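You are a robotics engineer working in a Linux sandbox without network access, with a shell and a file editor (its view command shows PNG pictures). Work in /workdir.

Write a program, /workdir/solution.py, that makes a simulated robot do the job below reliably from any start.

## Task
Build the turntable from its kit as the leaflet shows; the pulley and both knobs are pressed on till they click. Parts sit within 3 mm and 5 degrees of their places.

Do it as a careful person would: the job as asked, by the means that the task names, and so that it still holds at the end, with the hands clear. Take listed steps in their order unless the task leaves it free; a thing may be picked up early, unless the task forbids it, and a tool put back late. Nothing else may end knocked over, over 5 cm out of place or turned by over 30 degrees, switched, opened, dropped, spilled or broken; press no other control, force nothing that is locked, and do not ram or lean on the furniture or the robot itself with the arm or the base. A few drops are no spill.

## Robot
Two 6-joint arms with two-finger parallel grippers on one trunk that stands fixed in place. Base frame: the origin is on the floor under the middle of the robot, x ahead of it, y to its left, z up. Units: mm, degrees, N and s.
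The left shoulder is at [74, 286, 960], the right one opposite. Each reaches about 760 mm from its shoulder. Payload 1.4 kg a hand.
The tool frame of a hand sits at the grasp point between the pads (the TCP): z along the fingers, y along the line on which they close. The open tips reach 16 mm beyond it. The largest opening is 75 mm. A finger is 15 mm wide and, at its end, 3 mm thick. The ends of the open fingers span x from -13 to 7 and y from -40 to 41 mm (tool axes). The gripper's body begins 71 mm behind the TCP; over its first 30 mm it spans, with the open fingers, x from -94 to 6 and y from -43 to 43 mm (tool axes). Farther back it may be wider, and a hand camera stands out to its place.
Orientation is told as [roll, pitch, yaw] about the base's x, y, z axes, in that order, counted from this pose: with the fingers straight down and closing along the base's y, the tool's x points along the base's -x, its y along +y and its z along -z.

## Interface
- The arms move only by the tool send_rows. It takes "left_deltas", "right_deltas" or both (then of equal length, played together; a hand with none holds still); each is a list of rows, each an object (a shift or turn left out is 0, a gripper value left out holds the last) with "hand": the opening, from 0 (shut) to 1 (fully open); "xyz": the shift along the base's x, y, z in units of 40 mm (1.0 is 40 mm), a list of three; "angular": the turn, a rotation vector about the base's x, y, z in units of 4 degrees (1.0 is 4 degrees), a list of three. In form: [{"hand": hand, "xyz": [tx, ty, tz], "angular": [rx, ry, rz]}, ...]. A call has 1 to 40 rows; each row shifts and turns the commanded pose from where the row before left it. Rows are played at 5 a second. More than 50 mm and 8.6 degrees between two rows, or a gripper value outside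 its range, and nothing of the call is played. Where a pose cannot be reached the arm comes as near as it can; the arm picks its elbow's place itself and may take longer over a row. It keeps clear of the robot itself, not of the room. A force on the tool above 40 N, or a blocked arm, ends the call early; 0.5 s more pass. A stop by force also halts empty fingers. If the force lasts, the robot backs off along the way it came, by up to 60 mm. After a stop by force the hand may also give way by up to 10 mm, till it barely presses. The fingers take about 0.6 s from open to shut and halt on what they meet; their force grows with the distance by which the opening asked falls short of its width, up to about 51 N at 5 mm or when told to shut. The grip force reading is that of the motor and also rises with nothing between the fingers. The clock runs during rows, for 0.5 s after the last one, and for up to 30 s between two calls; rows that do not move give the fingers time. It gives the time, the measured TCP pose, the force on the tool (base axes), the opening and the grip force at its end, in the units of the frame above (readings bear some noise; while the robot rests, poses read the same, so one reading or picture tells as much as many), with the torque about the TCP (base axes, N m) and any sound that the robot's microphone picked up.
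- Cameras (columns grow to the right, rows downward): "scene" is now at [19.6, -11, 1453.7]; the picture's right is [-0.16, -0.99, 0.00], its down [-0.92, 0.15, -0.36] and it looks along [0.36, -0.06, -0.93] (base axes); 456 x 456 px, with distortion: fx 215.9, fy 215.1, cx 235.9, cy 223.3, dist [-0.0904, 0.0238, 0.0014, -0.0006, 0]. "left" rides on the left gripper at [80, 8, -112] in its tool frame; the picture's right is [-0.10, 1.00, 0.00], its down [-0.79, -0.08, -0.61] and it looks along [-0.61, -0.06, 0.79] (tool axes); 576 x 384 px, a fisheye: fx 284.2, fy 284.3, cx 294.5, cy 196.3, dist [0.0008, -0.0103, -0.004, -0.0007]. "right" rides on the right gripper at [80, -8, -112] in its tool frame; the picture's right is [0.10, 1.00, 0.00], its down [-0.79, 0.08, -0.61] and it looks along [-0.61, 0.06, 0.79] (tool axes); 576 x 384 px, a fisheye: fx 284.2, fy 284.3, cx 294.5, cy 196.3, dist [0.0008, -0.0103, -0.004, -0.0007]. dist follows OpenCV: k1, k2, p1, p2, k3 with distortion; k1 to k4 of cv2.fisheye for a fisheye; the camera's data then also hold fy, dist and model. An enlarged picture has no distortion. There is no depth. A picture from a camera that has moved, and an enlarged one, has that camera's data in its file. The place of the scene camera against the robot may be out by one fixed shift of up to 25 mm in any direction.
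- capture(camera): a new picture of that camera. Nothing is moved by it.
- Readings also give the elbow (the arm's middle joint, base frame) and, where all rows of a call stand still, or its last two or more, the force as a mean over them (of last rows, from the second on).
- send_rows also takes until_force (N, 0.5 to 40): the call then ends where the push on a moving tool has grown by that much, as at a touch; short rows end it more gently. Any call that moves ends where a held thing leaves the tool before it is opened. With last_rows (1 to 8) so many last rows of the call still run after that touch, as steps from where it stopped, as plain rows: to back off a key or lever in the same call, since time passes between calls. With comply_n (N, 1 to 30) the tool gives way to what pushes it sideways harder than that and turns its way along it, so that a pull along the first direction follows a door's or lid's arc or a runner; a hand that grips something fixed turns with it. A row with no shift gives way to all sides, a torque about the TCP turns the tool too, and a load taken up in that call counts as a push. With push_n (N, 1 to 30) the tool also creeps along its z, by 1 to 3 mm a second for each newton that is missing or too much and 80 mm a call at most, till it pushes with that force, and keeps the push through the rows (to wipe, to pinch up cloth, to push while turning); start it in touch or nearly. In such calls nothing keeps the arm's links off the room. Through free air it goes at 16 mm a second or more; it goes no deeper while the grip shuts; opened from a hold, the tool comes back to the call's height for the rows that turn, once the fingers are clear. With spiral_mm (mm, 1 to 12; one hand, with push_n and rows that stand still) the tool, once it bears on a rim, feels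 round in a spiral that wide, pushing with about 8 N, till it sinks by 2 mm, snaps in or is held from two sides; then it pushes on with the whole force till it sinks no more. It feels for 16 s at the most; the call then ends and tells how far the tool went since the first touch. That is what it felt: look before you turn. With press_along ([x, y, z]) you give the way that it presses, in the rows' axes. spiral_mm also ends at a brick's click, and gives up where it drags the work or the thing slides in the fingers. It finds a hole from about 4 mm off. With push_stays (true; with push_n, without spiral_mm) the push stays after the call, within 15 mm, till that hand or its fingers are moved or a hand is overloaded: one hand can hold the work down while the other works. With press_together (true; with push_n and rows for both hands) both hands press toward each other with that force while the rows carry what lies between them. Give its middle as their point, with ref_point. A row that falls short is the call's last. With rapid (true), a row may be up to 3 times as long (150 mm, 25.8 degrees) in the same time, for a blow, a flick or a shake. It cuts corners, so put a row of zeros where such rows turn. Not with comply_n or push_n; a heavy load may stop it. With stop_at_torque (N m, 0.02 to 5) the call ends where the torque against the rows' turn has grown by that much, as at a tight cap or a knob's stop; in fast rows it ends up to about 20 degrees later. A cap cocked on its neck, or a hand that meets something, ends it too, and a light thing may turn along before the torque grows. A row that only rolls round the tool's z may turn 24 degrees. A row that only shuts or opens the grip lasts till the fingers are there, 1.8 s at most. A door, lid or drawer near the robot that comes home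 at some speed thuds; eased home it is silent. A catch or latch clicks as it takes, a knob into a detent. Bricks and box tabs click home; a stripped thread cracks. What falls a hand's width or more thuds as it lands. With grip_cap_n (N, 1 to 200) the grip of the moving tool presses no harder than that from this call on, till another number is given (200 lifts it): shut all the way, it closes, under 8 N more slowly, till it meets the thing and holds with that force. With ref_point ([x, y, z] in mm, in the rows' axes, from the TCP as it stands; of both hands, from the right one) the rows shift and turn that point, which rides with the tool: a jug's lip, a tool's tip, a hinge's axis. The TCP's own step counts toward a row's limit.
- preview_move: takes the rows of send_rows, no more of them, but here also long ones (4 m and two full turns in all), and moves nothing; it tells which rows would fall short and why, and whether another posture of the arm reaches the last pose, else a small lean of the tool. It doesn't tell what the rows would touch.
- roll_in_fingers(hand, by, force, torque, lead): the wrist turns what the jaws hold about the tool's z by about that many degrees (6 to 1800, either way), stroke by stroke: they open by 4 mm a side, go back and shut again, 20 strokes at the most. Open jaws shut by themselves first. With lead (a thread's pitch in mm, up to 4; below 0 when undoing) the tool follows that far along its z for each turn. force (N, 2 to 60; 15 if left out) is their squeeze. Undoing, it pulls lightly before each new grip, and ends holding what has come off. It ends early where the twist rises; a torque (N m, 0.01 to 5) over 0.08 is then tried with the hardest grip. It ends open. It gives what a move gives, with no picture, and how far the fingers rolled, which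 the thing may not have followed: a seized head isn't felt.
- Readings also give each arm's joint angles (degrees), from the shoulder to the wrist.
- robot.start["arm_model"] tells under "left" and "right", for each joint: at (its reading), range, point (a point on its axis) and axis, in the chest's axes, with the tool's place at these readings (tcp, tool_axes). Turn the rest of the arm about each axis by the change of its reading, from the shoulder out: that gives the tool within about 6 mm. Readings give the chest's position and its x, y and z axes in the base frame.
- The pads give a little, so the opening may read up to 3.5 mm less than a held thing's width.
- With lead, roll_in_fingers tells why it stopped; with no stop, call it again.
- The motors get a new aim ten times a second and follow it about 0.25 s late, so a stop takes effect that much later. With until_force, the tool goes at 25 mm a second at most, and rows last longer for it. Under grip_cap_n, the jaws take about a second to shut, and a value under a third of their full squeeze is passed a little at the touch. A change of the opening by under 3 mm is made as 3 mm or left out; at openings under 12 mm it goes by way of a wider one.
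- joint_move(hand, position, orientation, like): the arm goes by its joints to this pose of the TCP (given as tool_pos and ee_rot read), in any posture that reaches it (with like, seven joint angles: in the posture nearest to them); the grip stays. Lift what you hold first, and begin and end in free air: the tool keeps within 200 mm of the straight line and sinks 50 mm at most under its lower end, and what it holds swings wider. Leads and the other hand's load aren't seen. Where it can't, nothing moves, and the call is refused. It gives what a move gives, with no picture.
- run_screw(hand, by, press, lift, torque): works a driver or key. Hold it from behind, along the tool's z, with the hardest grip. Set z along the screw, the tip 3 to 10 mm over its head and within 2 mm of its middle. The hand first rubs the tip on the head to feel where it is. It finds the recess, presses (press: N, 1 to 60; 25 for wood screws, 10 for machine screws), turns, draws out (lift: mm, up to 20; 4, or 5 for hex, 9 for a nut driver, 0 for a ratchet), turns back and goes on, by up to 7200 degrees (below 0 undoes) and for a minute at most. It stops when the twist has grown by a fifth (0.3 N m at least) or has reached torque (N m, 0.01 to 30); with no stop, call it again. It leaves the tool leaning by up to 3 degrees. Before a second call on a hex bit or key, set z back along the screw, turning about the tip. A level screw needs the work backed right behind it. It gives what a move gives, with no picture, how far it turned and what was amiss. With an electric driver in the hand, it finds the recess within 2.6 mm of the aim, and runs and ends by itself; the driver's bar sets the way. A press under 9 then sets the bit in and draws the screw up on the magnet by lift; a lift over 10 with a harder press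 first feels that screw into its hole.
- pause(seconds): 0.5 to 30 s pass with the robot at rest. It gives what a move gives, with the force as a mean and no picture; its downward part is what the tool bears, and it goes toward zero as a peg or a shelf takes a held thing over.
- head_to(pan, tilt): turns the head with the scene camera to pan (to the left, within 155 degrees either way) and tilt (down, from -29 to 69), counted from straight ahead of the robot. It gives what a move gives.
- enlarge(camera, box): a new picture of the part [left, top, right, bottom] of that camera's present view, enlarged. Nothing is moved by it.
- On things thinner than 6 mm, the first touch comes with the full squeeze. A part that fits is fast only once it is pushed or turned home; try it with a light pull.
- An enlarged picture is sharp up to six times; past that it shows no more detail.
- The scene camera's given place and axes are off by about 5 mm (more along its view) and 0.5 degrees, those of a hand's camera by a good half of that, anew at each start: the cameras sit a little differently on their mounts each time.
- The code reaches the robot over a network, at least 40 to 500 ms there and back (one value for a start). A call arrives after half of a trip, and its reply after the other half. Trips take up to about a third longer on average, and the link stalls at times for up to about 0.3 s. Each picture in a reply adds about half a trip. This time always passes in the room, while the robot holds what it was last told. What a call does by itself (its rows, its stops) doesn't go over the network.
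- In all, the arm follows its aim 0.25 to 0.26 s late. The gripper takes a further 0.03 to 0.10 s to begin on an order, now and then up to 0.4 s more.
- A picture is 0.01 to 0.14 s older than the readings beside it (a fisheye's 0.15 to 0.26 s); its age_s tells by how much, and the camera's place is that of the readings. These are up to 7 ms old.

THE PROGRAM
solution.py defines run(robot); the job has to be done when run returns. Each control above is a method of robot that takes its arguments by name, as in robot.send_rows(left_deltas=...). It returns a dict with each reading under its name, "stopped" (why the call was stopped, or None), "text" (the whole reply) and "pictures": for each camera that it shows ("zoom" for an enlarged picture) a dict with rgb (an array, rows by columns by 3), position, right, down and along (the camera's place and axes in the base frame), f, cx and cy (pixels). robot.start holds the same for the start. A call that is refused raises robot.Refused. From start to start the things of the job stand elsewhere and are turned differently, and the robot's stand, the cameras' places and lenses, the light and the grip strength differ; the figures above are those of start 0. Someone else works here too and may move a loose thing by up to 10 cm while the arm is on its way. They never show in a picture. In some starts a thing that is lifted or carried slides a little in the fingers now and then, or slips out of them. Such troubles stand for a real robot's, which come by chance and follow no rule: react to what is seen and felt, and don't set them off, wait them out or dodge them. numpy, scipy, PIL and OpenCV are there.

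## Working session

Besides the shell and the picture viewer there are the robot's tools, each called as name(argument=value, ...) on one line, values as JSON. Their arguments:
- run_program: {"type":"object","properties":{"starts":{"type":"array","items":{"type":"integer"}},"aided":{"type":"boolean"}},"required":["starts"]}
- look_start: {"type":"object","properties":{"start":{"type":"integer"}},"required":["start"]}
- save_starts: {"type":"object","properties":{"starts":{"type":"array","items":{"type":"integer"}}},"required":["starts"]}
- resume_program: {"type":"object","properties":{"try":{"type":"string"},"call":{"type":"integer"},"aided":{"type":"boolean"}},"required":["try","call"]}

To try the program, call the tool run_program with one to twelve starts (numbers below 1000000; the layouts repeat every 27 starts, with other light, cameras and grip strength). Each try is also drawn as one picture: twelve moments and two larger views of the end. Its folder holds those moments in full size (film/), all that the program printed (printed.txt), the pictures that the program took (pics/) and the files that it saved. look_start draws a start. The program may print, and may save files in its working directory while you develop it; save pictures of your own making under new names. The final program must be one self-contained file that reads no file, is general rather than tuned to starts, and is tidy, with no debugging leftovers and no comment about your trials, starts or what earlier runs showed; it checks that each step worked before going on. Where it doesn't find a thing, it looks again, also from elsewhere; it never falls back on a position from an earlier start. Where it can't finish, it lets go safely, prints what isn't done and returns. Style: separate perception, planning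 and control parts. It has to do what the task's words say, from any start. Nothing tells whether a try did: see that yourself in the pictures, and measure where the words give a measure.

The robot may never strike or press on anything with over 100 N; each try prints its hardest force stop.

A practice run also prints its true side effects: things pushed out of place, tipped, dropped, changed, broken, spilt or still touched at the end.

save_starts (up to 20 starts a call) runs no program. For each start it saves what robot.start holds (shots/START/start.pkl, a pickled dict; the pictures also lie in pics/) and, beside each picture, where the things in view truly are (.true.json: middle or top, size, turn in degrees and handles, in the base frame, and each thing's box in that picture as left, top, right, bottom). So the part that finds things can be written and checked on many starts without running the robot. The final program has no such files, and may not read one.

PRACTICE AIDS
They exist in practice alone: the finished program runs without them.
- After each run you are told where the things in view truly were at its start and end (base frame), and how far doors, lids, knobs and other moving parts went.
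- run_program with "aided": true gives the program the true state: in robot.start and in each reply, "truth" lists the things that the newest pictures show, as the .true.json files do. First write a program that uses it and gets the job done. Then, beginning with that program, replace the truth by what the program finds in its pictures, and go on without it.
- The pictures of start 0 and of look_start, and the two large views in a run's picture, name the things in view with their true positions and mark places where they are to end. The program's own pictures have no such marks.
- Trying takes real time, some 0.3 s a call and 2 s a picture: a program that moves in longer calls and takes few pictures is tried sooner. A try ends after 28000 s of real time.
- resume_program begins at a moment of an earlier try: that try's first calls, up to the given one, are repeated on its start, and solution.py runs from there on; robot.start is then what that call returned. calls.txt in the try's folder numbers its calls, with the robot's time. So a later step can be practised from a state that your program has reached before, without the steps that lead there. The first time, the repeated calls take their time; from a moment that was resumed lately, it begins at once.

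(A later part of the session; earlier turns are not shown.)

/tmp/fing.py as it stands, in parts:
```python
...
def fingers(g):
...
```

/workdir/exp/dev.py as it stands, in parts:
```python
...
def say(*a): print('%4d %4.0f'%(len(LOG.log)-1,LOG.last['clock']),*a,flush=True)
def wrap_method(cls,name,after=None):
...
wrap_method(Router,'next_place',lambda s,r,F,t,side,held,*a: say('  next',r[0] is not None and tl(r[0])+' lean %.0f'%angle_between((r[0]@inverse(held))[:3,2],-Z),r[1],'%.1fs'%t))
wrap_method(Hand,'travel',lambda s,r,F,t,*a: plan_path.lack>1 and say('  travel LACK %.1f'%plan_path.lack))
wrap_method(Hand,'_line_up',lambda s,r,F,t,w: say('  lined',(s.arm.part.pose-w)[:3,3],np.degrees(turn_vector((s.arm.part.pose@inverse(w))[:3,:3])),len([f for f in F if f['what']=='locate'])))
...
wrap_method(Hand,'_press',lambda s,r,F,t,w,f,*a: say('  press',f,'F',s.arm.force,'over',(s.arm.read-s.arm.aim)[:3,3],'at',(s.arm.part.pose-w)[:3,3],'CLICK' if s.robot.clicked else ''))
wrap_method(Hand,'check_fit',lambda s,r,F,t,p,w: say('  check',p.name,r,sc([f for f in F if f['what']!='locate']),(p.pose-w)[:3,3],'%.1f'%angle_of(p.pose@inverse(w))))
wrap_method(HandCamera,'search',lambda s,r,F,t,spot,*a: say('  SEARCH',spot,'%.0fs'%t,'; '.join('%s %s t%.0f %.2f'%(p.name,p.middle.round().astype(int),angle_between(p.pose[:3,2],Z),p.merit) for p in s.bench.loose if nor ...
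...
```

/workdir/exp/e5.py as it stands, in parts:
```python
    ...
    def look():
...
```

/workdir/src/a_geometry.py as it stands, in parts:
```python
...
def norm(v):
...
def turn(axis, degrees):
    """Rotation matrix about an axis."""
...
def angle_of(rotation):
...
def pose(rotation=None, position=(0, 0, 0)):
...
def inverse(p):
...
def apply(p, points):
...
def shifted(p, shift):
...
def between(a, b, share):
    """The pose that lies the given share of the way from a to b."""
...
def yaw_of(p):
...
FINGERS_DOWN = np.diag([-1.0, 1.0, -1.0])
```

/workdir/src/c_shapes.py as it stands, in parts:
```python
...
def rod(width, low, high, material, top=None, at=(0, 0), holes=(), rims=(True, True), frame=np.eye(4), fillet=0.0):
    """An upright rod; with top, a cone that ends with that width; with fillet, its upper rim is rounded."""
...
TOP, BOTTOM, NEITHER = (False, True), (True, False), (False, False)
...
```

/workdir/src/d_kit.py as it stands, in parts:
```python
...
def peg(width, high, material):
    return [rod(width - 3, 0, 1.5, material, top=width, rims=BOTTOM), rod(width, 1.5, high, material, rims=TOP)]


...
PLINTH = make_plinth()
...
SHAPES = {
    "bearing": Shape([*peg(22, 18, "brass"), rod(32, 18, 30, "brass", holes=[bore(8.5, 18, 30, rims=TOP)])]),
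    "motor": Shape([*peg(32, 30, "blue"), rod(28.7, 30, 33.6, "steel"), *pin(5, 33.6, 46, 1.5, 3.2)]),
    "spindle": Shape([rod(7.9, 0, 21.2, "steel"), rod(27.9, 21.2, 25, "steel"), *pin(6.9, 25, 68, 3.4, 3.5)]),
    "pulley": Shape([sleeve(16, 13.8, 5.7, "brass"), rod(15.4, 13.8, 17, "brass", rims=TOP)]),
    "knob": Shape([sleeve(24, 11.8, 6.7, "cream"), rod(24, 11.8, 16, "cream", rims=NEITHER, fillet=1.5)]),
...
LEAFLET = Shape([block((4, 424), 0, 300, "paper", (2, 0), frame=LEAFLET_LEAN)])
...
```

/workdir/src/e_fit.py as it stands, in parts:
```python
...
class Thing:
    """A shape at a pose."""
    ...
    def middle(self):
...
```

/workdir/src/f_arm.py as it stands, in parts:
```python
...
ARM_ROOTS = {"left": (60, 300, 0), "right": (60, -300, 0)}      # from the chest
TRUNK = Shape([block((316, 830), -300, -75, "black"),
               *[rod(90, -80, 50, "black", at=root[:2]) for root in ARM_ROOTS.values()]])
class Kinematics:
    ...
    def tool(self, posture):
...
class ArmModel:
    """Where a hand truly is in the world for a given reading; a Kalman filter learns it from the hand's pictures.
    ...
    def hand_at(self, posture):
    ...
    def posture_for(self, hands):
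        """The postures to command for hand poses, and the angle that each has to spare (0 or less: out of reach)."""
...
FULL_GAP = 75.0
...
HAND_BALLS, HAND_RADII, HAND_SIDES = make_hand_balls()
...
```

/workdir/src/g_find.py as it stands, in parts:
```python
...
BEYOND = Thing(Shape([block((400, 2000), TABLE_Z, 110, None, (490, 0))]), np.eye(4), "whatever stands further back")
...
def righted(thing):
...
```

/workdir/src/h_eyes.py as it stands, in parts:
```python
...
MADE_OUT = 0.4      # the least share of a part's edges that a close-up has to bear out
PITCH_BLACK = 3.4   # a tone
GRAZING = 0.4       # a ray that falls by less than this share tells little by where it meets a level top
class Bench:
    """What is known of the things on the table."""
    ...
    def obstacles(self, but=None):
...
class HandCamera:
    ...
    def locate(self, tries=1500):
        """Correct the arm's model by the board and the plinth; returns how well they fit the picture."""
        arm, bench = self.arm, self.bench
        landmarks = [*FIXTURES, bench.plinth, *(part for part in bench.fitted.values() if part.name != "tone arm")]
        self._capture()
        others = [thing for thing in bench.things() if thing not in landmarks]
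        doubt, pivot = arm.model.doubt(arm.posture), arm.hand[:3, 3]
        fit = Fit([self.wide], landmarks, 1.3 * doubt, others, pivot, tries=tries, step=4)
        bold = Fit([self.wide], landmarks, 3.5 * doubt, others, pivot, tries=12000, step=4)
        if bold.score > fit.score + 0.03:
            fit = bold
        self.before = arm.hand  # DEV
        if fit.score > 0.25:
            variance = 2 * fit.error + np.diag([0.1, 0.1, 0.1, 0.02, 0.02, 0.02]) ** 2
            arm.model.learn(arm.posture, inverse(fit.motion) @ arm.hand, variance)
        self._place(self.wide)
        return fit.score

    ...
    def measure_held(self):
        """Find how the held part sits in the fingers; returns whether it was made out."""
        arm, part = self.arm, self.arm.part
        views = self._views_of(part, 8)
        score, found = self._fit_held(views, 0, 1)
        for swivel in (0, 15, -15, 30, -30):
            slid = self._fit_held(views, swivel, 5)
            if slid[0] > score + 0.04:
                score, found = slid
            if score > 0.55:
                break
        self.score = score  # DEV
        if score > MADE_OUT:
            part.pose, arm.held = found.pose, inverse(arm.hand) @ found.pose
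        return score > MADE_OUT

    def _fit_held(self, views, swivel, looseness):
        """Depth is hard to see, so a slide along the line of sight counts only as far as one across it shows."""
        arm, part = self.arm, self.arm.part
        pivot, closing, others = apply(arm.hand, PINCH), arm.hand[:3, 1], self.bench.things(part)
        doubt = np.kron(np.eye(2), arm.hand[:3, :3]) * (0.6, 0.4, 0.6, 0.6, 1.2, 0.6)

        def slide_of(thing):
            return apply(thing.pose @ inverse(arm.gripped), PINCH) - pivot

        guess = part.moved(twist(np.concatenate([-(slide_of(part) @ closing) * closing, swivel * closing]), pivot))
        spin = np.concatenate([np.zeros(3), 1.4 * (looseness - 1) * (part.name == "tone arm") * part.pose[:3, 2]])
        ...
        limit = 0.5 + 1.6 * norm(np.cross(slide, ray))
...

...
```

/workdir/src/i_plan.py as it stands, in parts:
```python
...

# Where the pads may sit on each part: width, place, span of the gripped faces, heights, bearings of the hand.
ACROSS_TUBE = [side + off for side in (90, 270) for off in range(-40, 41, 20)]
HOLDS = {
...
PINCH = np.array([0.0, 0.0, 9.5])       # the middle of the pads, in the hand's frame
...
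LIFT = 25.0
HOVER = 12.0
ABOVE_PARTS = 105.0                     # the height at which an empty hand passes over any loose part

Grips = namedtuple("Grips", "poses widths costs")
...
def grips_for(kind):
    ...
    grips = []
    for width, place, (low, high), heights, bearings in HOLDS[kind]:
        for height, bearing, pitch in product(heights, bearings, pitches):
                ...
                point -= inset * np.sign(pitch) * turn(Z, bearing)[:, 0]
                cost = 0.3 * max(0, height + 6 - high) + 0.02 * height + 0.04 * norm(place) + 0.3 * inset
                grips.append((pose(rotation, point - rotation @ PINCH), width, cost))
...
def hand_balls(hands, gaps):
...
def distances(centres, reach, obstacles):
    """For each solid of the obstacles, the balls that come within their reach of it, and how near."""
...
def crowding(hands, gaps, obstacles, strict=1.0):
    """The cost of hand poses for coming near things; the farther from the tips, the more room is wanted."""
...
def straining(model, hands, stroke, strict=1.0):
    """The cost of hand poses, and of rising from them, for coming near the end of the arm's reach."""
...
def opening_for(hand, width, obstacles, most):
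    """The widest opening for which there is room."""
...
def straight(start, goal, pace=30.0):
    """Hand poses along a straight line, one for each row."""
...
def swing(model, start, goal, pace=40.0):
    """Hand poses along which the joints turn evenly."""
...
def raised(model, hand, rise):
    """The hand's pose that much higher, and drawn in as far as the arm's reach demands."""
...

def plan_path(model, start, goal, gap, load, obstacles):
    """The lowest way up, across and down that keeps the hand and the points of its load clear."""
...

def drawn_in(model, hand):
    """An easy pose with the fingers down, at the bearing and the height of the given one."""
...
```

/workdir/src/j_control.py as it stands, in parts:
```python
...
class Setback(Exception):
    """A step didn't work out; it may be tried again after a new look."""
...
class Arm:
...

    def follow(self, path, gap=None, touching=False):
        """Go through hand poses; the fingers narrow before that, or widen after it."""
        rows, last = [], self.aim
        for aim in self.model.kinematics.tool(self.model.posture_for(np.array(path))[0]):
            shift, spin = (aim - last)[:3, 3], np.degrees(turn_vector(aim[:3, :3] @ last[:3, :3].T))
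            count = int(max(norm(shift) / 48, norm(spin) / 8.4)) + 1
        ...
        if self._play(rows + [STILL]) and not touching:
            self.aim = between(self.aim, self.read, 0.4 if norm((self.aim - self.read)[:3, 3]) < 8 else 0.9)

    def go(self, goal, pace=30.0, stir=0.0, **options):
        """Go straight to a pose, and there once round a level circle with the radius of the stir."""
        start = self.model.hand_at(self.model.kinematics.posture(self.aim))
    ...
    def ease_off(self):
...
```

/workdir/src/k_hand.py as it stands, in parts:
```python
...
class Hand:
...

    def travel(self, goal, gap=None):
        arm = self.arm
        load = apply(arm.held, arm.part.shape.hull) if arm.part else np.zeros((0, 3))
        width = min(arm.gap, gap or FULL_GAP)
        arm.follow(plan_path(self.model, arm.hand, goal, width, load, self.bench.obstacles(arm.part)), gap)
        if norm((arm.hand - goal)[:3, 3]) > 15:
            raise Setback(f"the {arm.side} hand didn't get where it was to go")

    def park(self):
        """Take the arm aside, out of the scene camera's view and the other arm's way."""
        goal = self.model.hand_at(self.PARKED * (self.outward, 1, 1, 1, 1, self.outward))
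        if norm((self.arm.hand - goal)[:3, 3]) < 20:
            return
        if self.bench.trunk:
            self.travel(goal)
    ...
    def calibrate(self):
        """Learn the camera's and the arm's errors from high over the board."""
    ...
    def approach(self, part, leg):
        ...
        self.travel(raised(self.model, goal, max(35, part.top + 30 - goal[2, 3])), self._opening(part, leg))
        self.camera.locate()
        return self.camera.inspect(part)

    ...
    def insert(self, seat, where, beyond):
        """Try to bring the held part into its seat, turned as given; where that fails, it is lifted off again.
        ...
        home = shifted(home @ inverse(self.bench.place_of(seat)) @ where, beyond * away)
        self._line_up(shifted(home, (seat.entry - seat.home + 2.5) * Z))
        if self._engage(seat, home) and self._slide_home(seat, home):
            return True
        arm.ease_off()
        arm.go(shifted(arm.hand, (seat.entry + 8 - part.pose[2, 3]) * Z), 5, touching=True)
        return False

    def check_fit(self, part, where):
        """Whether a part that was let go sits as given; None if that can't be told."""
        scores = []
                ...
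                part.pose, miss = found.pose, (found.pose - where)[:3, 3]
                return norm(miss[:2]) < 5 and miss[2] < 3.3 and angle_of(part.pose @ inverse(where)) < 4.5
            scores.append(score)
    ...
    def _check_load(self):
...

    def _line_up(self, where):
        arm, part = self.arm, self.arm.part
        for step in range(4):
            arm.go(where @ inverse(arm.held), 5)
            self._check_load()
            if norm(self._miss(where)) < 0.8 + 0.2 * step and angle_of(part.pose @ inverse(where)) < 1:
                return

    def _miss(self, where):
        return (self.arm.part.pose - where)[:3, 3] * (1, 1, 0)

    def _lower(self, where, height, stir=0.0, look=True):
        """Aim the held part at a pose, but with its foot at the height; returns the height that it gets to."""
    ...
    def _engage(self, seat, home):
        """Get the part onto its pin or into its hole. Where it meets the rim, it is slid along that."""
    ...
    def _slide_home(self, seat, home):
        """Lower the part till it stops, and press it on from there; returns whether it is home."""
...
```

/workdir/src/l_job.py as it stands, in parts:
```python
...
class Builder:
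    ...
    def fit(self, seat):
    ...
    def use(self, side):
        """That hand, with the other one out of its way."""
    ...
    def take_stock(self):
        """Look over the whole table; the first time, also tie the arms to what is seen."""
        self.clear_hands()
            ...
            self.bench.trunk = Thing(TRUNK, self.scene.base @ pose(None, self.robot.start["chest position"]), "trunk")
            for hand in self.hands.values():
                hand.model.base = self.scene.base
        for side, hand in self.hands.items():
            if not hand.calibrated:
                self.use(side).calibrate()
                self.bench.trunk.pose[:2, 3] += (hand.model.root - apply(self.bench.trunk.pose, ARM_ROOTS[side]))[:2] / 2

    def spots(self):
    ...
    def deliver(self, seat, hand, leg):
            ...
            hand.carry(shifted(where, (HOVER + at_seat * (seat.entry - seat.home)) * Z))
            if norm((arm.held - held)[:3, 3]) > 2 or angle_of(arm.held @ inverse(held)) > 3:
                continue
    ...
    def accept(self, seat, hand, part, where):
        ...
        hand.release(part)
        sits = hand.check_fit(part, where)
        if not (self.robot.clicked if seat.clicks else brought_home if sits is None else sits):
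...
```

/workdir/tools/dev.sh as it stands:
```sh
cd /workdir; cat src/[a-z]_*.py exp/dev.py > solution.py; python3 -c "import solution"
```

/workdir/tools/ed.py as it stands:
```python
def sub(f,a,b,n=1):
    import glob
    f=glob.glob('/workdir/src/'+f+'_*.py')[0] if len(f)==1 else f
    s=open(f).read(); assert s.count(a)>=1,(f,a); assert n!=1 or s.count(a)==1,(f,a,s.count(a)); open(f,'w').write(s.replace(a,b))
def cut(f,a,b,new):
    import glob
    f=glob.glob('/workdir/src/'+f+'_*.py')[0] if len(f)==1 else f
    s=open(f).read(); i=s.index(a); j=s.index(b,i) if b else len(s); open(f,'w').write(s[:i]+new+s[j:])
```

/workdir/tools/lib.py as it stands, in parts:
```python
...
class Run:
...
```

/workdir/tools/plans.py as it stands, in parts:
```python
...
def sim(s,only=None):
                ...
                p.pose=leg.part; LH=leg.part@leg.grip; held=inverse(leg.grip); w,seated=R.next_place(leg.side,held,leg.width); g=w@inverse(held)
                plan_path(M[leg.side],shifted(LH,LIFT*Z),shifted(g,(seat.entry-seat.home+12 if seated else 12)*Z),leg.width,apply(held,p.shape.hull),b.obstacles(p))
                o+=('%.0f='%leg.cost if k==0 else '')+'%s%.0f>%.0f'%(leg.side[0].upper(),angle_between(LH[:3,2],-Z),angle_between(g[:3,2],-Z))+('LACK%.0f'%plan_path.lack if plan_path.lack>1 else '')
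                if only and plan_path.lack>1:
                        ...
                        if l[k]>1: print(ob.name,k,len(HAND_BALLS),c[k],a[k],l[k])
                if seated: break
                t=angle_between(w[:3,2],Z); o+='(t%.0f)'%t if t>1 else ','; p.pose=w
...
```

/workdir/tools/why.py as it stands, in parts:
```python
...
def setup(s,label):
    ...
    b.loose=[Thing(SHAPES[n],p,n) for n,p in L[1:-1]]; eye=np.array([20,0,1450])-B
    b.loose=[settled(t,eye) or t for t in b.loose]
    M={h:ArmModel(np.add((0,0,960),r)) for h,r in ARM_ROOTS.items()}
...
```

View /workdir/v/a.png

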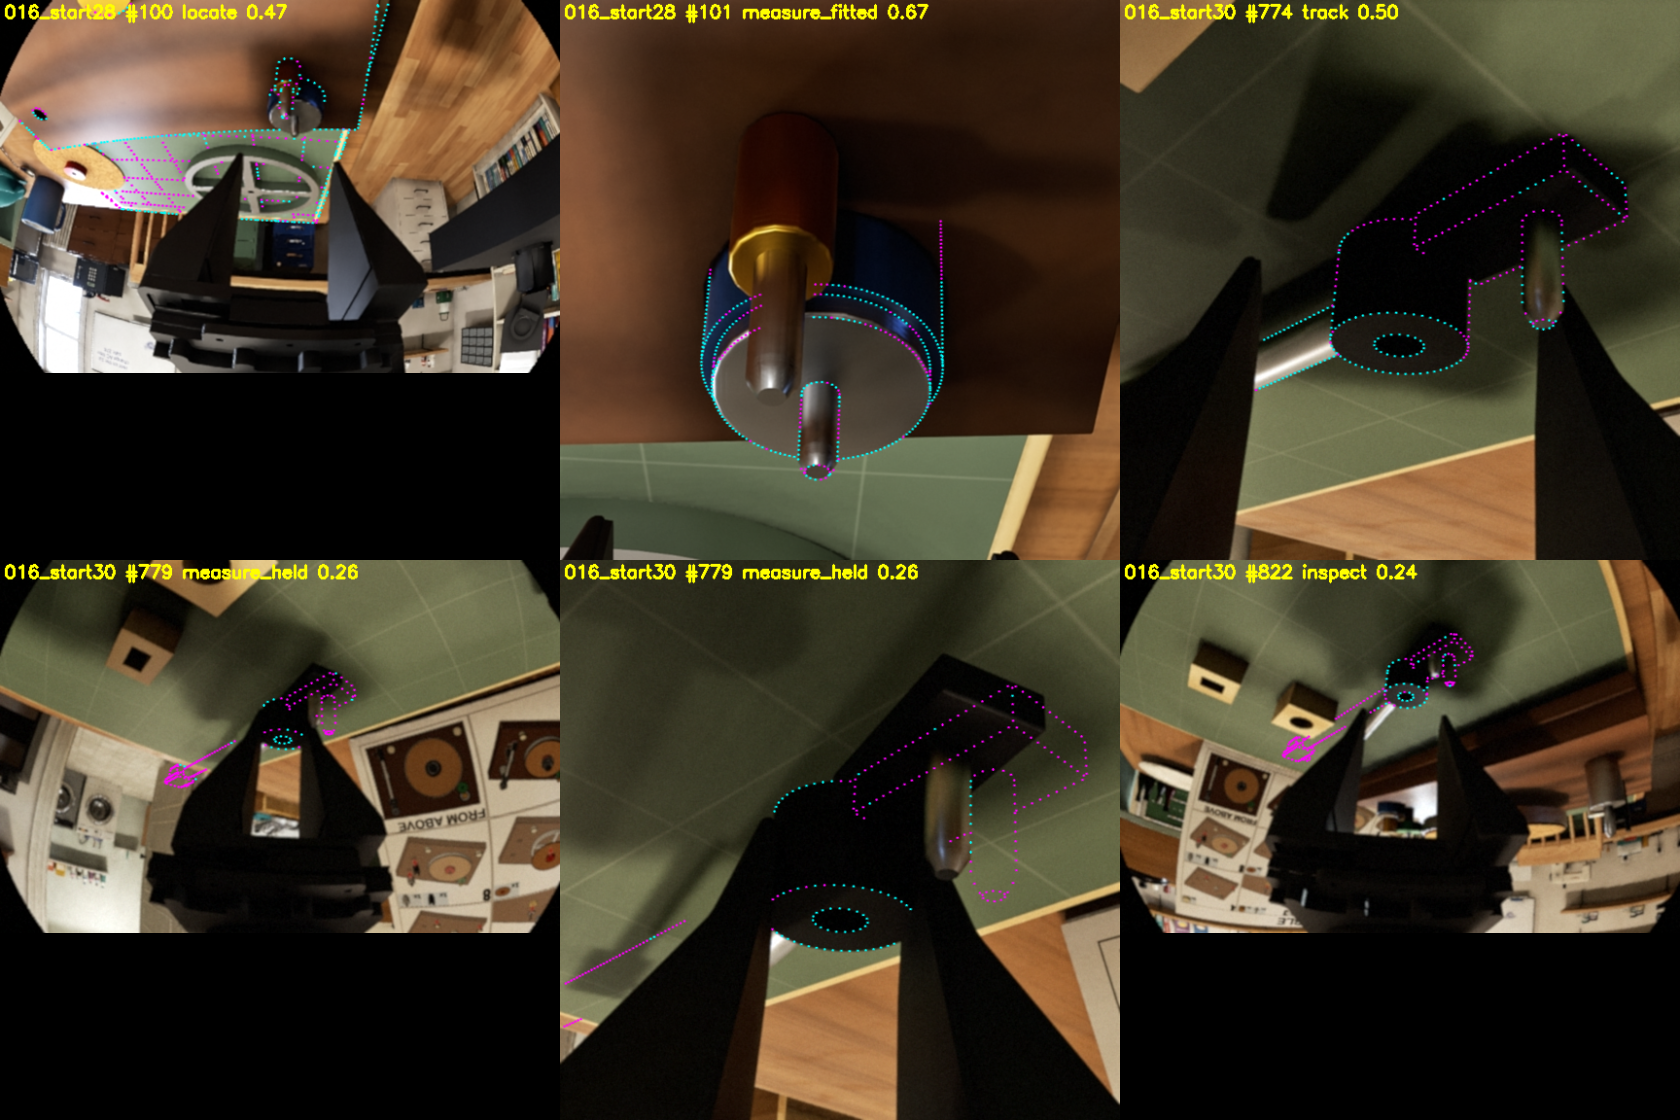

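```bash
cd /workdir && python3 - <<'EOF'
import sys; sys.path.insert(0,'/workdir/tools')
from lib import *
for d in sorted(glob.glob('runs/016*')):
    r=Run(d[5:]); out={}
    for f in getattr(r,'fits',[]):
        if f['things'][0][0]=='tone arm' and f['what'] in('measure_held','track'):
            c=f['views'][0][0][0]; h=inverse(f['hand'])@f['motion']@f['things'][0][1]
            out[c]=max(out.get(c,(0,)),(f['score'],f['what'][0],np.degrees(np.arcsin(h[1,1]))))
    if out: print(d,' '.join('%s%.0f'%v[1:] for v in out.values()))
EOF
cat src/a_geometry.py | sed -n 1,107p
```

```text
runs/016_start27 t-0 t-0 t-0 t-0 m-0 m-0 m-0 m-0 m-0
runs/016_start28 t-20 t-20 t-20 t-20 t-20 t-20 m-20 m-20 m-20 m-20 m-20 t-20 t20 t20 t20 m20 m20 m20 m20 m20
runs/016_start30 t40 t40 t40 t40 t39 t40 m38 m38 m33 m31 m36 t-20 t-20 t-20 m-20 m-20 m-20 m-20 m-20 m-20 m-21
import re
from collections import namedtuple
from functools import cache, cached_property
from itertools import chain, product

import cv2
import numpy as np
from scipy.spatial import ConvexHull
from scipy.spatial.transform import Rotation

# ============================================================================
# Geometry. A pose is a 4 x 4 matrix; lengths are in mm.
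# ============================================================================

X, Y, Z = np.eye(3)


def unit(v):
    v = np.asarray(v, float)
    return v / np.maximum(np.linalg.norm(v, axis=-1, keepdims=True), 1e-12)


def norm(v):
    return float(np.linalg.norm(v))


def best_of(entries):
    """The entry whose first item is the greatest."""
    return max(entries, key=lambda entry: entry[0])


def turn(axis, degrees):
    """Rotation matrix about an axis."""
    return cv2.Rodrigues(unit(axis) * np.radians(degrees))[0]


def turn_by(vector):
    """Rotation matrix of a rotation vector (radians)."""
    return cv2.Rodrigues(np.asarray(vector, float))[0]


def turn_vector(rotation):
    return Rotation.from_matrix(rotation).as_rotvec()


def angle_of(rotation):
    return float(np.degrees(np.arccos(np.clip((np.trace(rotation[:3, :3]) - 1) / 2, -1, 1))))


def angle_between(a, b):
    return float(np.degrees(np.arccos(np.clip(unit(a) @ unit(b), -1, 1))))


def align(a, b):
    """The least rotation that takes direction a to direction b."""
    axis = np.cross(unit(a), unit(b))
    if norm(axis) < 1e-9:
        axis = np.cross(a, X if abs(unit(a)[0]) < 0.9 else Y)
    return turn(axis, angle_between(a, b))


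def pose(rotation=None, position=(0, 0, 0)):
    result = np.eye(4)
    if rotation is not None:
        result[:3, :3] = rotation
    result[:3, 3] = position
    return result


def inverse(p):
    result = np.zeros_like(p)
    result[..., :3, :3] = np.swapaxes(p[..., :3, :3], -1, -2)
    result[..., :3, 3] = -(result[..., :3, :3] @ p[..., :3, 3:])[..., 0]
    result[..., 3, 3] = 1
    return result


def apply(p, points):
    return np.asarray(points, float) @ p[:3, :3].T + p[:3, 3]


def shifted(p, shift):
    result = p.copy()
    result[..., :3, 3] += shift
    return result


def turned_about(p, rotation, point):
    """Pose p after a rotation about a point."""
    return pose(rotation, point - rotation @ point) @ p


def between(a, b, share):
    """The pose that lies the given share of the way from a to b."""
    rotation = turn_by(turn_vector(b[:3, :3] @ a[:3, :3].T) * share) @ a[:3, :3]
    return pose(rotation, a[:3, 3] + (b[:3, 3] - a[:3, 3]) * share)


def yaw_of(p):
    return float(np.degrees(np.arctan2(p[1, 0], p[0, 0])))


def wrap(degrees, period=360):
    return (degrees + period / 2) % period - period / 2


FINGERS_DOWN = np.diag([-1.0, 1.0, -1.0])
```

```bash
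cd /workdir && cat > /tmp/e.py <<'EOF'
exec(open('tools/ed.py').read())
sub('i',"for off in range(-40, 41, 20)]","for off in (-20, 0, 20)]")
sub('i',"HOVER = 12.0\n","HOVER = 12.0\nSTRAY, CLEARANCE = 0.35, 18.0           # how far a hand may get off its path: as a share of its way, and at most\n")
cut('i',"def plan_path(","def drawn_in",'''class Pathfinder:
    """Plans ways that keep a hand, open so wide, and the points of its load clear of the obstacles."""

    def __init__(self, model, gap, load, obstacles):
        self.model, self.gap, self.load, self.obstacles = model, gap, load, obstacles
        self.radii = np.concatenate([HAND_RADII, np.zeros(len(load))])

    def across(self, start, goal):
        """The hand's poses on the lowest way up and across to a pose from which it can go down to the goal."""
        model = self.model
        far = norm((goal - start)[:2, 3]) > 50
        lowest = max(start[2, 3], goal[2, 3], ABOVE_PARTS if far and not len(self.load) else 0)
        best = (np.inf, None)
        for tucked, rise in product((False, True), range(0, 211, 15)):
            marks = [raised(model, hand, lowest + rise - hand[2, 3]) for hand in (start, goal)]
            if tucked:
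                marks[1:1] = [drawn_in(model, hand) for hand in marks]
            path = straight(start, marks[0])
            for a, b in zip(marks, marks[1:]):
                path += swing(model, a, b)
            hands = model.hand_at(model.posture_for(np.array([start] + path + straight(marks[-1], goal)))[0])
            lack = self._lack(hands, len(path))
            if lack < 0.7 * best[0]:
                best = (lack, list(hands[1:len(path) + 1]))
                Pathfinder.lack = self.lacks.max(); Pathfinder.info = (tucked, rise, self.centres[np.unravel_index(self.lacks.argmax(), self.lacks.shape)])  # DEV
            if lack < 1:
                break
        return best[1]

    def next_stop(self, hand, top, goal, daring):
        """How far a hand that is now at a pose may go from the top toward the goal without a new look."""
        hands = np.array([between(top, goal, share) for share in np.linspace(0, 1, 30)])
        way = np.linalg.norm((hands - hand)[:, :3, 3], axis=1) + 2 * angle_of(goal @ inverse(hand))
        tight = np.flatnonzero(self._room(self._centres(hands)).min(1) + daring < np.minimum(STRAY * way, CLEARANCE))
        return hands[max(tight[0] - 1, 0)] if len(tight) else goal

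    def _lack(self, hands, top):
        """How badly a path lacks room. Little is needed right over its start, and from its top on over its end."""
        centres = np.repeat(self._centres(hands), 2, 0)
        centres = (centres[1:] + centres[:-1]) / 2
        aside, short = (np.linalg.norm((centres - centres[k])[..., :2], axis=-1) for k in (0, -1))
        aside[2 * top + 1:] = np.minimum(aside, short)[2 * top + 1:]
        lacks = (np.minimum(0.5 * aside - 1, CLEARANCE) - self._room(centres)) * (aside > 1)
        self.lacks, self.centres = lacks, centres  # DEV
        return (lacks.max(1, initial=0) ** 3).sum()

    def _centres(self, hands):
        return np.concatenate([hand_balls(hands, self.gap), [apply(hand, self.load) for hand in hands]], 1)

    def _room(self, centres):
        room = np.full(centres.shape[:2], CLEARANCE)
        for rows, balls, distance in distances(centres, self.radii + CLEARANCE, self.obstacles):
            room[rows, balls] = np.minimum(room[rows, balls], distance - self.radii[balls])
        return room


''')
cut('k',"    def travel(","        if norm((arm.hand - goal)",'''    def travel(self, goal, gap=None):
        """Go to a pose. Where room gets short on the way down, stop and see where the hand truly is."""
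        arm = self.arm
        load = apply(arm.held, arm.part.shape.hull) if arm.part else np.zeros((0, 3))
        finder = Pathfinder(self.model, min(arm.gap, gap or FULL_GAP), load, self.bench.obstacles(arm.part))
        path = finder.across(arm.hand, goal)
        for daring in range(2, 12):
            stop = finder.next_stop(arm.hand, path[-1], goal, daring)
            arm.follow(path + straight(path[-1], stop, 20), gap if stop is goal or not gap else finder.gap)
            if stop is goal:
                break
            path = [stop]
            self.locate()
''')
sub('k',"    def park(self):",'''    def locate(self):
        """See where the hand truly is. Where that fails, the arm has to be tied to the board anew."""
        if self.camera.locate() < LOCATED and self.calibrated:
            self.calibrated = False
            raise Setback(f"the {self.arm.side} camera has lost the board")

    def park(self):''')
s=open('src/k_hand.py').read().replace("        self.camera.locate()\n","        self.locate()\n"); open('src/k_hand.py','w').write(s)
sub('h',"if fit.score > 0.25:","if fit.score >= LOCATED:")
sub('h',"PITCH_BLACK = 3.4 ","LOCATED = 0.27      # the same for the edges by which a hand finds its place\nPITCH_BLACK = 3.4 ")
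sub('l',"""            for hand in self.hands.values():
                hand.model.base = self.scene.base
        for side, hand in self.hands.items():
            if not hand.calibrated:
                self.use(side).calibrate()
                self.bench.trunk.pose[:2, 3] += (hand.model.root - apply(self.bench.trunk.pose, ARM_ROOTS[side]))[:2] / 2
""","""        adrift = {side: hand for side, hand in self.hands.items() if not hand.calibrated}
        for hand in adrift.values():
            hand.model.base = self.scene.base
        for side, hand in adrift.items():
            self.use(side).calibrate()
            self.bench.trunk.pose[:2, 3] += (hand.model.root - apply(self.bench.trunk.pose, ARM_ROOTS[side]))[:2] / 2
""")
sub('l',"the first time, also tie the arms to what is seen.","where needed, also tie the arms to what is seen.")
sub('j','''        """Go through hand poses; the fingers narrow before that, or widen after it."""
        rows, last = [], self.aim
        for aim in self.model.kinematics.tool(self.model.posture_for(np.array(path))[0]):
''','''        """Go through hand poses as far as they are within reach; the fingers narrow before, or widen after."""
        rows, last, postures = [], self.aim, self.model.posture_for(np.array(path))[0]
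        reached = np.linalg.norm((self.model.hand_at(postures) - path)[:, :3, 3], axis=1) < 5
        for aim in self.model.kinematics.tool(postures)[np.logical_and.accumulate(reached)]:
''')
sub('j',"""< 8 else 0.9)
""","""< 8 else 0.9)
        if self.stopped and not touching:
            raise Setback(f"the {self.side} hand ran into something")
""")
sub('k',"""        self._line_up(shifted(home, (seat.entry - seat.home + 2.5) * Z))
        if self._engage(seat, home) and self._slide_home(seat, home):
            return True
        arm.ease_off()
        arm.go(shifted(arm.hand, (seat.entry + 8 - part.pose[2, 3]) * Z), 5, touching=True)
""","""        above = shifted(home, (seat.entry - seat.home + 2.5) * Z)
        if self._line_up(above) and self._engage(seat, home) and self._slide_home(seat, home):
            return True
        arm.ease_off()
        arm.go(shifted(arm.hand, max(seat.entry + 8 - part.bottom, 5) * Z), 5, touching=True)
""")
cut('k',"    def _line_up(","    def _miss(",'''    def _line_up(self, where):
        """Bring the held part to a pose; returns whether it got near that without shifting in the fingers."""
        arm, held = self.arm, self.arm.held
        for step in range(4):
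            arm.go(where @ inverse(arm.held), 5)
            self._check_load()
            miss, turned = norm(self._miss(where)), angle_of(arm.part.pose @ inverse(where))
            if arm.has_slid(held) or (miss < 0.8 + 0.2 * step and turned < 1):
                break
        return miss < 3 and turned < 3 and not arm.has_slid(held)

''')
sub('j',"    def follow(self",'''    def has_slid(self, held):
        """Whether the part now sits in the fingers otherwise than that."""
        return norm(apply(self.held @ inverse(held), PINCH) - PINCH) > 3 or angle_of(self.held @ inverse(held)) > 4

    def follow(self''')
sub('l',"if norm((arm.held - held)[:3, 3]) > 2 or angle_of(arm.held @ inverse(held)) > 3:","if arm.has_slid(held):")
sub('k','''    def check_fit(self, part, where):
        """Whether a part that was let go sits as given; None if that can't be told."""''','''    def check_fit(self, part, where, leeway):
        """Whether a part that was let go is seen to sit as given; None if that can't be told."""''')
sub('k',"norm(miss[:2]) < 5 and miss[2] < 3.3 and","norm(miss[:2]) < 5 and miss[2] < leeway and")
sub('l',"hand.check_fit(part, where)","hand.check_fit(part, where, 5 if brought_home else 2.5)")
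sub('exp/dev.py',"lambda s,r,F,t,p,w: say('  check'","lambda s,r,F,t,p,w,*a: say('  check'")
sub('exp/dev.py',"wrap_method(Hand,'travel',lambda s,r,F,t,*a: plan_path.lack>1 and say('  travel LACK %.1f'%plan_path.lack))","""def _lack(s,r,F,t,*a):
    if s.lack>1:
        c=s.info[2]; o=min(s.obstacles,key=lambda o:o.distance(c[None])[0]); say('  travel','lack' if o is BEYOND or s.lack<6 else 'LACK','%.1f'%s.lack,o.name,*s.info)
wrap_method(Pathfinder,'across',_lack); wrap_method(Hand,'travel')""")
sub('tools/plans.py',"plan_path(M[leg.side],shifted(LH,LIFT*Z),shifted(g,(seat.entry-seat.home+12 if seated else 12)*Z),leg.width,apply(held,p.shape.hull),b.obstacles(p))","""G=shifted(g,(seat.entry-seat.home+12 if seated else 12)*Z); tag=''
                for S,G,gap,load,O in ((H[leg.side],raised(M[leg.side],LH,max(35,p.top+30-LH[2,3])),opening_for(LH,leg.width,b.obstacles(p),28),np.zeros((0,3)),b.obstacles()),(shifted(LH,LIFT*Z),G,leg.width,apply(held,p.shape.hull),b.obstacles(p))):
                    F=Pathfinder(M[leg.side],gap,load,O); top=F.across(S,G)[-1]; dev=np.array(straight(top,G,5)); dev=np.abs(M[leg.side].hand_at(M[leg.side].posture_for(dev)[0])-dev).max()
                    for d in range(2,12):
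                        S=top=F.next_stop(S,top,G,d)
                        if S is G: break
                    tag+="'"*(d-2)+'/'+('DEV%.0f'%dev if dev>1 else '')+('LACK%.0f%s'%(F.lack,min(O,key=lambda o:o.distance(F.info[2][None])[0]).name[:6]) if F.lack>1 else '')+('^%d'%F.info[1] if F.info[1]>90 else '')""")
cut('tools/plans.py',"+('LACK%.0f'%plan_path","                if seated: break","+tag\n")
EOF
python3 /tmp/e.py; sh tools/dev.sh; export OMP_NUM_THREADS=1; (for s in 4 3 8; do python3 tools/plans.py $s; done > /tmp/o1 2>&1 & for s in 14 17 23; do python3 tools/plans.py $s; done > /tmp/o2 2>&1; wait; cat /tmp/o1 /tmp/o2)
```

```text
4 22s bearin:4=R10>10/'/ motor:2=R0>0/''/ spindl:2=R20>20/'/ pulley:1=R0>0/'/ tonekn:3=R0>30/'/ volume:10=R0>0/'/,L35>35/'/ idler:5=R30>30/'/ platte:5=L25>25/'/ mat:5=L35>35/'/ rest:9=R0>0/'/,L20>20/'/ pillar:3=R30>30/'/ tonear:8=R15>15/'/,L5>5/'/ weight:2=R25>25/'/ ring:5=R34>35/'/
3 13s bearin:5=R25>25/'/ motor:7=R40>40/''/ spindl:2=L20>20/'/ pulley:4=R35>35/'/ tonekn:13=R23>35/'/^105,L30>30/'/ volume:2=R5>5/'/ idler:8=R45>45/'/ platte:4=L15>15/'/ mat:5=L35>35/'/ rest:1=R10>10/'/ pillar:1=R0>0/'/ tonear:10=R25>25/'/,R0>0/'/ weight:3=R30>30/'/ ring:6=R21>70/'/
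8 14s bearin:4=R15>15/'/ motor:7=R35>35/''/ spindl:3=R25>25/'/ pulley:4=R30>30/'/ tonekn:7=R45>45'/'/ volume:6=R45>45/'/ idler:8=R35>35/'/ platte:8=L45>45/'/ mat:7=L45>45/'/ rest:1=R10>10/'/ pillar:4=R35>35/'/ tonear:115=R20>20/'/ weight:2=R25>25/'/ ring:1=R0>0/'/
14 18s bearin:5=R30>30/'/ motor:2=R0>0/''/ spindl:3=L25>25/'/ pulley:1=R5>5/'/ tonekn:5=R40>40/'/ volume:11=R27>5/'/,L25>25/'/ idler:3=R5>5/'/ platte:5=L25>25/'/ mat:5=L30>30/'/ rest:7=R50>50/'/ pillar:3=R30>30/'/ tonear:9=R15>15/'/,L0>0/'/ weight:3=R30>30/'/ ring:3=R13>25/'/
17 15s bearin:4=R25>25/'/ motor:6=R40>40/''/ spindl:3=R25>25/'/ pulley:1=R0>0/'/ tonekn:3=R25>25/'/ volume:9=R0>0/'/,L20>20/'/ idler:5=R23>45/'/ platte:3=L5>5/'/ mat:6=L40>40/'/ rest:9=R10>10/'/,L20>20/'/ pillar:4=R40>40/'/ tonear:12=R40>40/'''''/,L20>20/'/ weight:3=R25>25/'/ ring:2=L0>0/'/
23 7s bearin:2=R0>0/'/ motor:4=R20>20/''/ spindl:1=R0>0/'/ pulley:2=R20>20/'/ tonekn:3=R25>25/'/ volume:1=R0>0/'/ idler:4=R15>15/'/ platte:3=L0>0/'/ mat:4=L25>25/'/ rest:4=R40>40/'/ pillar:5=R40>40/'/ tonear:5=R45>45/'/ weight:1=R5>5/'/ ring:4=L15>15/'/
```

```bash
cd /workdir && cat tools/why.py; sed -i 's/settled(t,eye)/settled(t,unit(t.middle-eye))/' tools/why.py; cat > /tmp/ta.py <<'EOF'
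import sys; sys.path.insert(0,'/workdir/tools')
import lib
from lib import *
BE=[s+o for s in (90,270) for o in range(-60,61,20)]
for s in map(int,sys.argv[1:]):
    L,B=pickle.load(open(f'/workdir/layouts/{s}.pkl','rb')); b=Bench()
    b.plinth=Thing(PLINTH,L[0][1],'plinth'); b.leaflet=Thing(LEAFLET,L[-1][1],'leaflet'); b.trunk=Thing(TRUNK,pose(None,(0,0,960)-B),'trunk')
    b.loose=[Thing(SHAPES[n],p,n) for n,p in L[1:-1] if n in('tone arm','ring','weight')]; p=[t for t in b.loose if t.name=='tone arm'][0]; p.pose=righted(p).pose; p.pose[2,3]=0
    m=ArmModel(np.add((0,0,960),ARM_ROOTS['right'])); m.base=pose(None,-B); print(s,B,p.pose[:3,3],yaw_of(p.pose),[(t.name,t.middle.round()) for t in b.loose],b.leaflet.pose[:3,3])
    for w,place,hs,bs in ((24,(0,0),(10,12.5,17),BE),(9,(0,-42),(9.5,11.5),[90,270]),(9,(0,-26),(9.5,11.5),[90,270])):
        out=[]
        for be in bs:
            best=(np.inf,)
            for h,pitch,roll in product(hs,range(-70,76,5),(0,)):
                R=turn(Z,be)@turn(Y,-pitch)@FINGERS_DOWN; g=pose(R,np.array([*place,h])-R@PINCH); H=(p.pose@g)[None]
                c=[straining(m,H,25)[0],crowding(H,np.array([w+10.]),b.obstacles(p))[0],crowding(H,np.array([w+10.]),[p])[0],(pitch/35)**2]
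                if sum(c)<best[0]: best=(sum(c),h,pitch,np.round(c))
            out.append('%d:%s'%(be,' '.join(map(str,best[1:]))))
        print('  ',w,place,' | '.join(out))
EOF
python3 /tmp/ta.py 8 17 3 1
```

```text
import sys; sys.path.insert(0,'/workdir/tools')
from lib import *
def setup(s,label):
    L,B=pickle.load(open(f'/workdir/layouts/{s}.pkl','rb')); b=Bench()
    b.plinth=Thing(PLINTH,L[0][1],'plinth'); b.leaflet=Thing(LEAFLET,L[-1][1],'leaflet'); b.trunk=Thing(TRUNK,pose(None,(0,0,960)-B),'trunk')
    b.loose=[Thing(SHAPES[n],p,n) for n,p in L[1:-1]]; eye=np.array([20,0,1450])-B
    b.loose=[settled(t,eye) or t for t in b.loose]
    M={h:ArmModel(np.add((0,0,960),r)) for h,r in ARM_ROOTS.items()}
    for m in M.values(): m.base=pose(None,-B)
    H={h:m.hand_at(Hand.PARKED*(np.sign(m.root[1]+B[1]),1,1,1,1,np.sign(m.root[1]+B[1]))) for h,m in M.items()}
    for seat in BUILD_ORDER:
        P=[p for p in b.loose if p.name==seat.kind]
        if seat.label==label: return b,M,H,seat,P[0]
        if P: b.loose.remove(P[0])
        b.fitted[seat.label]=Thing(SHAPES[seat.kind],b.place_of(seat),seat.kind)
def show(R,place,stroke,name,strict=1):
    T=R._table(place,R.turns,R.grips,stroke,strict).min((0,-1)); G=R.grips.poses
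    pit=np.rint(np.degrees(np.arctan2(G[:,0,2],-G[:,2,2]))).astype(int)
    for k,h in enumerate('LR'): print(name,h,' '.join('%d:%.0f'%(p,T[k][pit==p].min()) for p in np.unique(pit) if T[k][pit==p].min()<99))
if __name__=='__main__':
    b,M,H,seat,p=setup(int(sys.argv[1]),sys.argv[2]); print(p.pose[:3,3],p.pose[:3,2],p.bottom)
    R=Router(seat.kind,b.place_of(seat),seat.entry-seat.home+12,M,b.obstacles(p))
    for dz in (0,-1.5): show(R,shifted(p.pose,dz*Z)[None],LIFT,'pick%d'%dz)
    show(R,R.goals,R.stroke,'seat')
8 [ 535. -100.  759.] [  95.08 -239.94    0.  ] 0.024936994949685574 [('tone arm', array([ 101., -303.,   12.])), ('weight', array([-116., -399.,   13.])), ('ring', array([ -73., -278.,    7.]))] [223. -91.  -7.]
   24 (0, 0) 30:17 45 [0. 0. 7. 2.] | 50:17 35 [0. 0. 0. 1.] | 70: | 90: | 110:17 -20 [21. 37.  1.  0.] | 130: | 150: | 210: | 230: | 250: | 270: | 290:17 40 [ 1. 18.  0.  1.] | 310:17 30 [0. 0. 0. 1.] | 330:17 35 [ 0.  0. 31.  1.]
   9 (0, -42) 90: | 270:
   9 (0, -26) 90: | 270:
17 [535.  50. 759.] [  94.76 -239.94    0.  ] 0.08088180913112535 [('ring', array([-177., -183.,    8.])), ('tone arm', array([ 101., -303.,   12.])), ('weight', array([-168., -409.,   14.]))] [211. -64.  -7.]
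   24 (0, 0) 30:17 45 [0. 0. 7. 2.] | 50:17 30 [0. 0. 0. 1.] | 70:17 40 [0. 0. 0. 1.] | 90: | 110: | 130: | 150: | 210: | 230: | 250:17 -25 [1. 0. 0. 1.] | 270: | 290: | 310:17 40 [ 1. 18.  1.  1.] | 330:17 35 [ 0.  0. 31.  1.]
   9 (0, -42) 90: | 270:
   9 (0, -26) 90: | 270:
3 [535.   0. 759.] [  94.52 -239.76    0.  ] 0.07249705121410013 [('tone arm', array([ 101., -303.,   12.])), ('weight', array([-177., -383.,   14.])), ('ring', array([-208., -211.,    4.]))] [214. -55.  -7.]
   24 (0, 0) 30:17 45 [0. 0. 7. 2.] | 50:17 30 [0. 0. 0. 1.] | 70:17 45 [0. 0. 0. 2.] | 90: | 110: | 130: | 150: | 210: | 230: | 250:17 -25 [1. 0. 0. 1.] | 270: | 290: | 310:17 35 [0. 0. 0. 1.] | 330:17 35 [ 0.  0. 31.  1.]
   9 (0, -42) 90: | 270:
   9 (0, -26) 90: | 270:
1 [535.  50. 759.] [  76.84 -351.27    0.  ] 170.22436610285467 [('tone arm', array([  82., -288.,   12.])), ('weight', array([-155., -377.,   14.])), ('ring', array([  92., -450.,    3.]))] [214. -61.  -7.]
   24 (0, 0) 30: | 50: | 70:17 -20 [1. 0. 1. 0.] | 90: | 110: | 130:17 30 [0. 0. 0. 1.] | 150:17 45 [0. 0. 7. 2.] | 210:17 35 [ 0.  0. 31.  1.] | 230:17 25 [0. 0. 0. 1.] | 250:17 30 [0. 0. 0. 1.] | 270: | 290: | 310:17 -15 [2. 0. 0. 0.] | 330:
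   9 (0, -42) 90: | 270:
   9 (0, -26) 90: | 270:
```

```bash
cd /workdir && cat > /tmp/e.py <<'EOF'
exec(open('tools/ed.py').read())
cut('i',"# Where the pads may sit","PINCH = ",'''# Where the pads may sit on a part: its width there, the place, the span of the gripped faces, the heights of the
# pads, the bearings of the hand, and a cost. The tone arm's hub turns in the fingers unless taken by its flats.
Hold = namedtuple("Hold", "width place span heights bearings cost", defaults=[[0], 0])
HOLDS = {
    "bearing": [Hold(32, (0, 0), (18, 30), (24, 27, 28.5, 30))],
    "motor": [Hold(32, (0, 0), (0, 30), (16, 24, 27, 28.5, 30))],
    "spindle": [Hold(7, (0, 0), (25, 64), (36, 44, 52, 58))],
    "pulley": [Hold(16, (0, 0), (0, 17), (9, 11, 13))],
    "knob": [Hold(24, (0, 0), (0, 16), (9, 11, 13))],
    "idler": [Hold(32, (0, 0), (0, 11), (6, 9, 10, 11.5))],
    "platter": [Hold(12, (x, 0), (0, 14), (10, 12), (0, 180), 0.04 * x) for x in (28, 38, 50)],
    "mat": [Hold(38, (0, 0), (3, 15), (12.5, 14, 15))],
    "rest": [Hold(14, (0, 0), (18, 56), (38, 50)), Hold(22, (0, 0), (18, 68), (38, 50, 60), [90])],
    "pillar": [Hold(28, (0, 0), (18, 52), (23, 31, 39, 47)), Hold(16, (0, 0), (0, 16), [10])],
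    "tone arm": [Hold(24, (0, 0), (0, 18), (10, 12.5, 17), (68, 112, 248, 292)),
                 Hold(24, (0, 0), (0, 18), (12.5, 17), (52, 90, 128, 232, 270, 308), 6),
                 Hold(9, (0, -42), (0, 18), (9.5, 11.5), (90, 270), 3)],
    "weight": [Hold(30, (0, 0), (8, 26), (18, 20, 22)), Hold(48, (0, 0), (0, 8), [5])],
    "ring": [Hold(26, (0, 0), (0, 14), (8, 10, 12))],
}
''')
sub('i',"heights, bearings in HOLDS[kind]:","heights, bearings, penalty in HOLDS[kind]:")
sub('i',"cost = 0.3 * max(0, height + 6 - high) + 0.02 * height + 0.04 * norm(place) + 0.3 * inset","cost = penalty + 0.3 * max(0, height + 6 - high) + 0.02 * height + 0.3 * inset")
cut('h',"        score, found = self._fit_held(views, 0, 1)","            if slid[0]",'''        score, found = self._fit_held(views, np.zeros(3), 1)
        swivels = [angle * arm.hand[:3, 1] for angle in (0, 15, -15, 30, -30)]
        if part.name == "tone arm":
            swivels[1:1] = [angle * part.pose[:3, 2] for angle in (16, -16)]
        for swivel in swivels:
            slid = self._fit_held(views, swivel, 5)
''')
sub('h',"* closing, swivel * closing]), pivot))","* closing, swivel]), pivot))")
sub('d','rod(width, 1.5, high, material, rims=TOP)]','rod(width, 1.5, high, material)]')
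EOF
python3 /tmp/e.py; sh tools/dev.sh; export OMP_NUM_THREADS=1; ( (for s in 0 1 3 4 7; do python3 tools/plans.py $s "tone arm"; done;  python3 tools/replay.py "RANGE=(776,800)" 016_start30 ) > /tmp/o1 2>&1 & (for s in 8 12 14 17 23; do python3 tools/plans.py $s "tone arm"; done; python3 tools/replay.py "RANGE=(78,90)" 016_start31 | head -3; python3 tools/replay.py "" 016_start28 ) > /tmp/o2 2>&1; wait; cat /tmp/o1 /tmp/o2 | cut -c1-170)
```

```text
0 0s tonear:1=R5>5/'/
1 7s tonear:13=R25>25/''/,L35>35/'/
3 8s tonear:10=R20>20/'/,R0>0/'/
4 10s tonear:8=R15>15/'/,L5>5/'/
7 0s tonear:4=R20>20/'/
778 0.67 [ 4.17  0.52 20.66] [ 5.9   0.04 21.08] [  94.53 -238.5    26.6 ] t0.3 hand [ 0.  0. -0.] None eye [   5. -144.  107.]
787 0.68 [ 4.05  0.51 20.84] [ 5.9   0.04 21.08] [  94.64 -238.64   26.5 ] t0.3 hand [ 0.  0. -0.] None eye [   5. -144.  107.]
796 0.68 [ 3.76  0.52 21.25] [ 5.9   0.04 21.08] [ -63.8  -172.84   14.52] t0.5 hand [-0.01 -0.    0.  ] None eye [-159. -261.   96.]
016_start30 innov 1.58 1.44 score 0.52 min 0.41 fails 0 miss [0.74 0.37] nominal [0.99 0.39] worst rest@9:1.9 motor@41:1.3 spindl@19:0.9 92s
8 7s tonear:11=R30>30/'/
12 0s tonear:2=R5>5/'/
14 11s tonear:9=R15>15/'/,L0>0/'/
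17 6s tonear:12=R40>40/'''''/,L20>20/'/
23 0s tonear:5=R45>45/'/
80 0.76 [ 0.65  0.09 39.  ] [ 2.31 -0.15 38.3 ] [-60.98 -84.57  56.61] t2.5 hand [-0.05 -0.03  0.  ] None eye [-152.  -95.  196.]
85 0.82 [-12.41   0.12  35.37] [ 2.31 -0.15 38.3 ] [-58.92 -85.34  50.9 ] t30.7 hand [-0.01 -0.01 -0.  ] [-67.51 -82.76] eye [-157.  -93.  190.]
016_start31 innov 10.78 7.47 score 0.47 min 0.12 fails 423 miss [48.35  0.2 ] nominal [48.72  0.5 ] worst motor@10:68.4 bearin@14:0.0 34s
016_start28 innov 1.10 1.62 score 0.54 min 0.35 fails 0 miss [0.99 0.34] nominal [1.01 0.43] worst rest@35:2.4 pillar@35:2.1 spindl@25:1.6 99s
```

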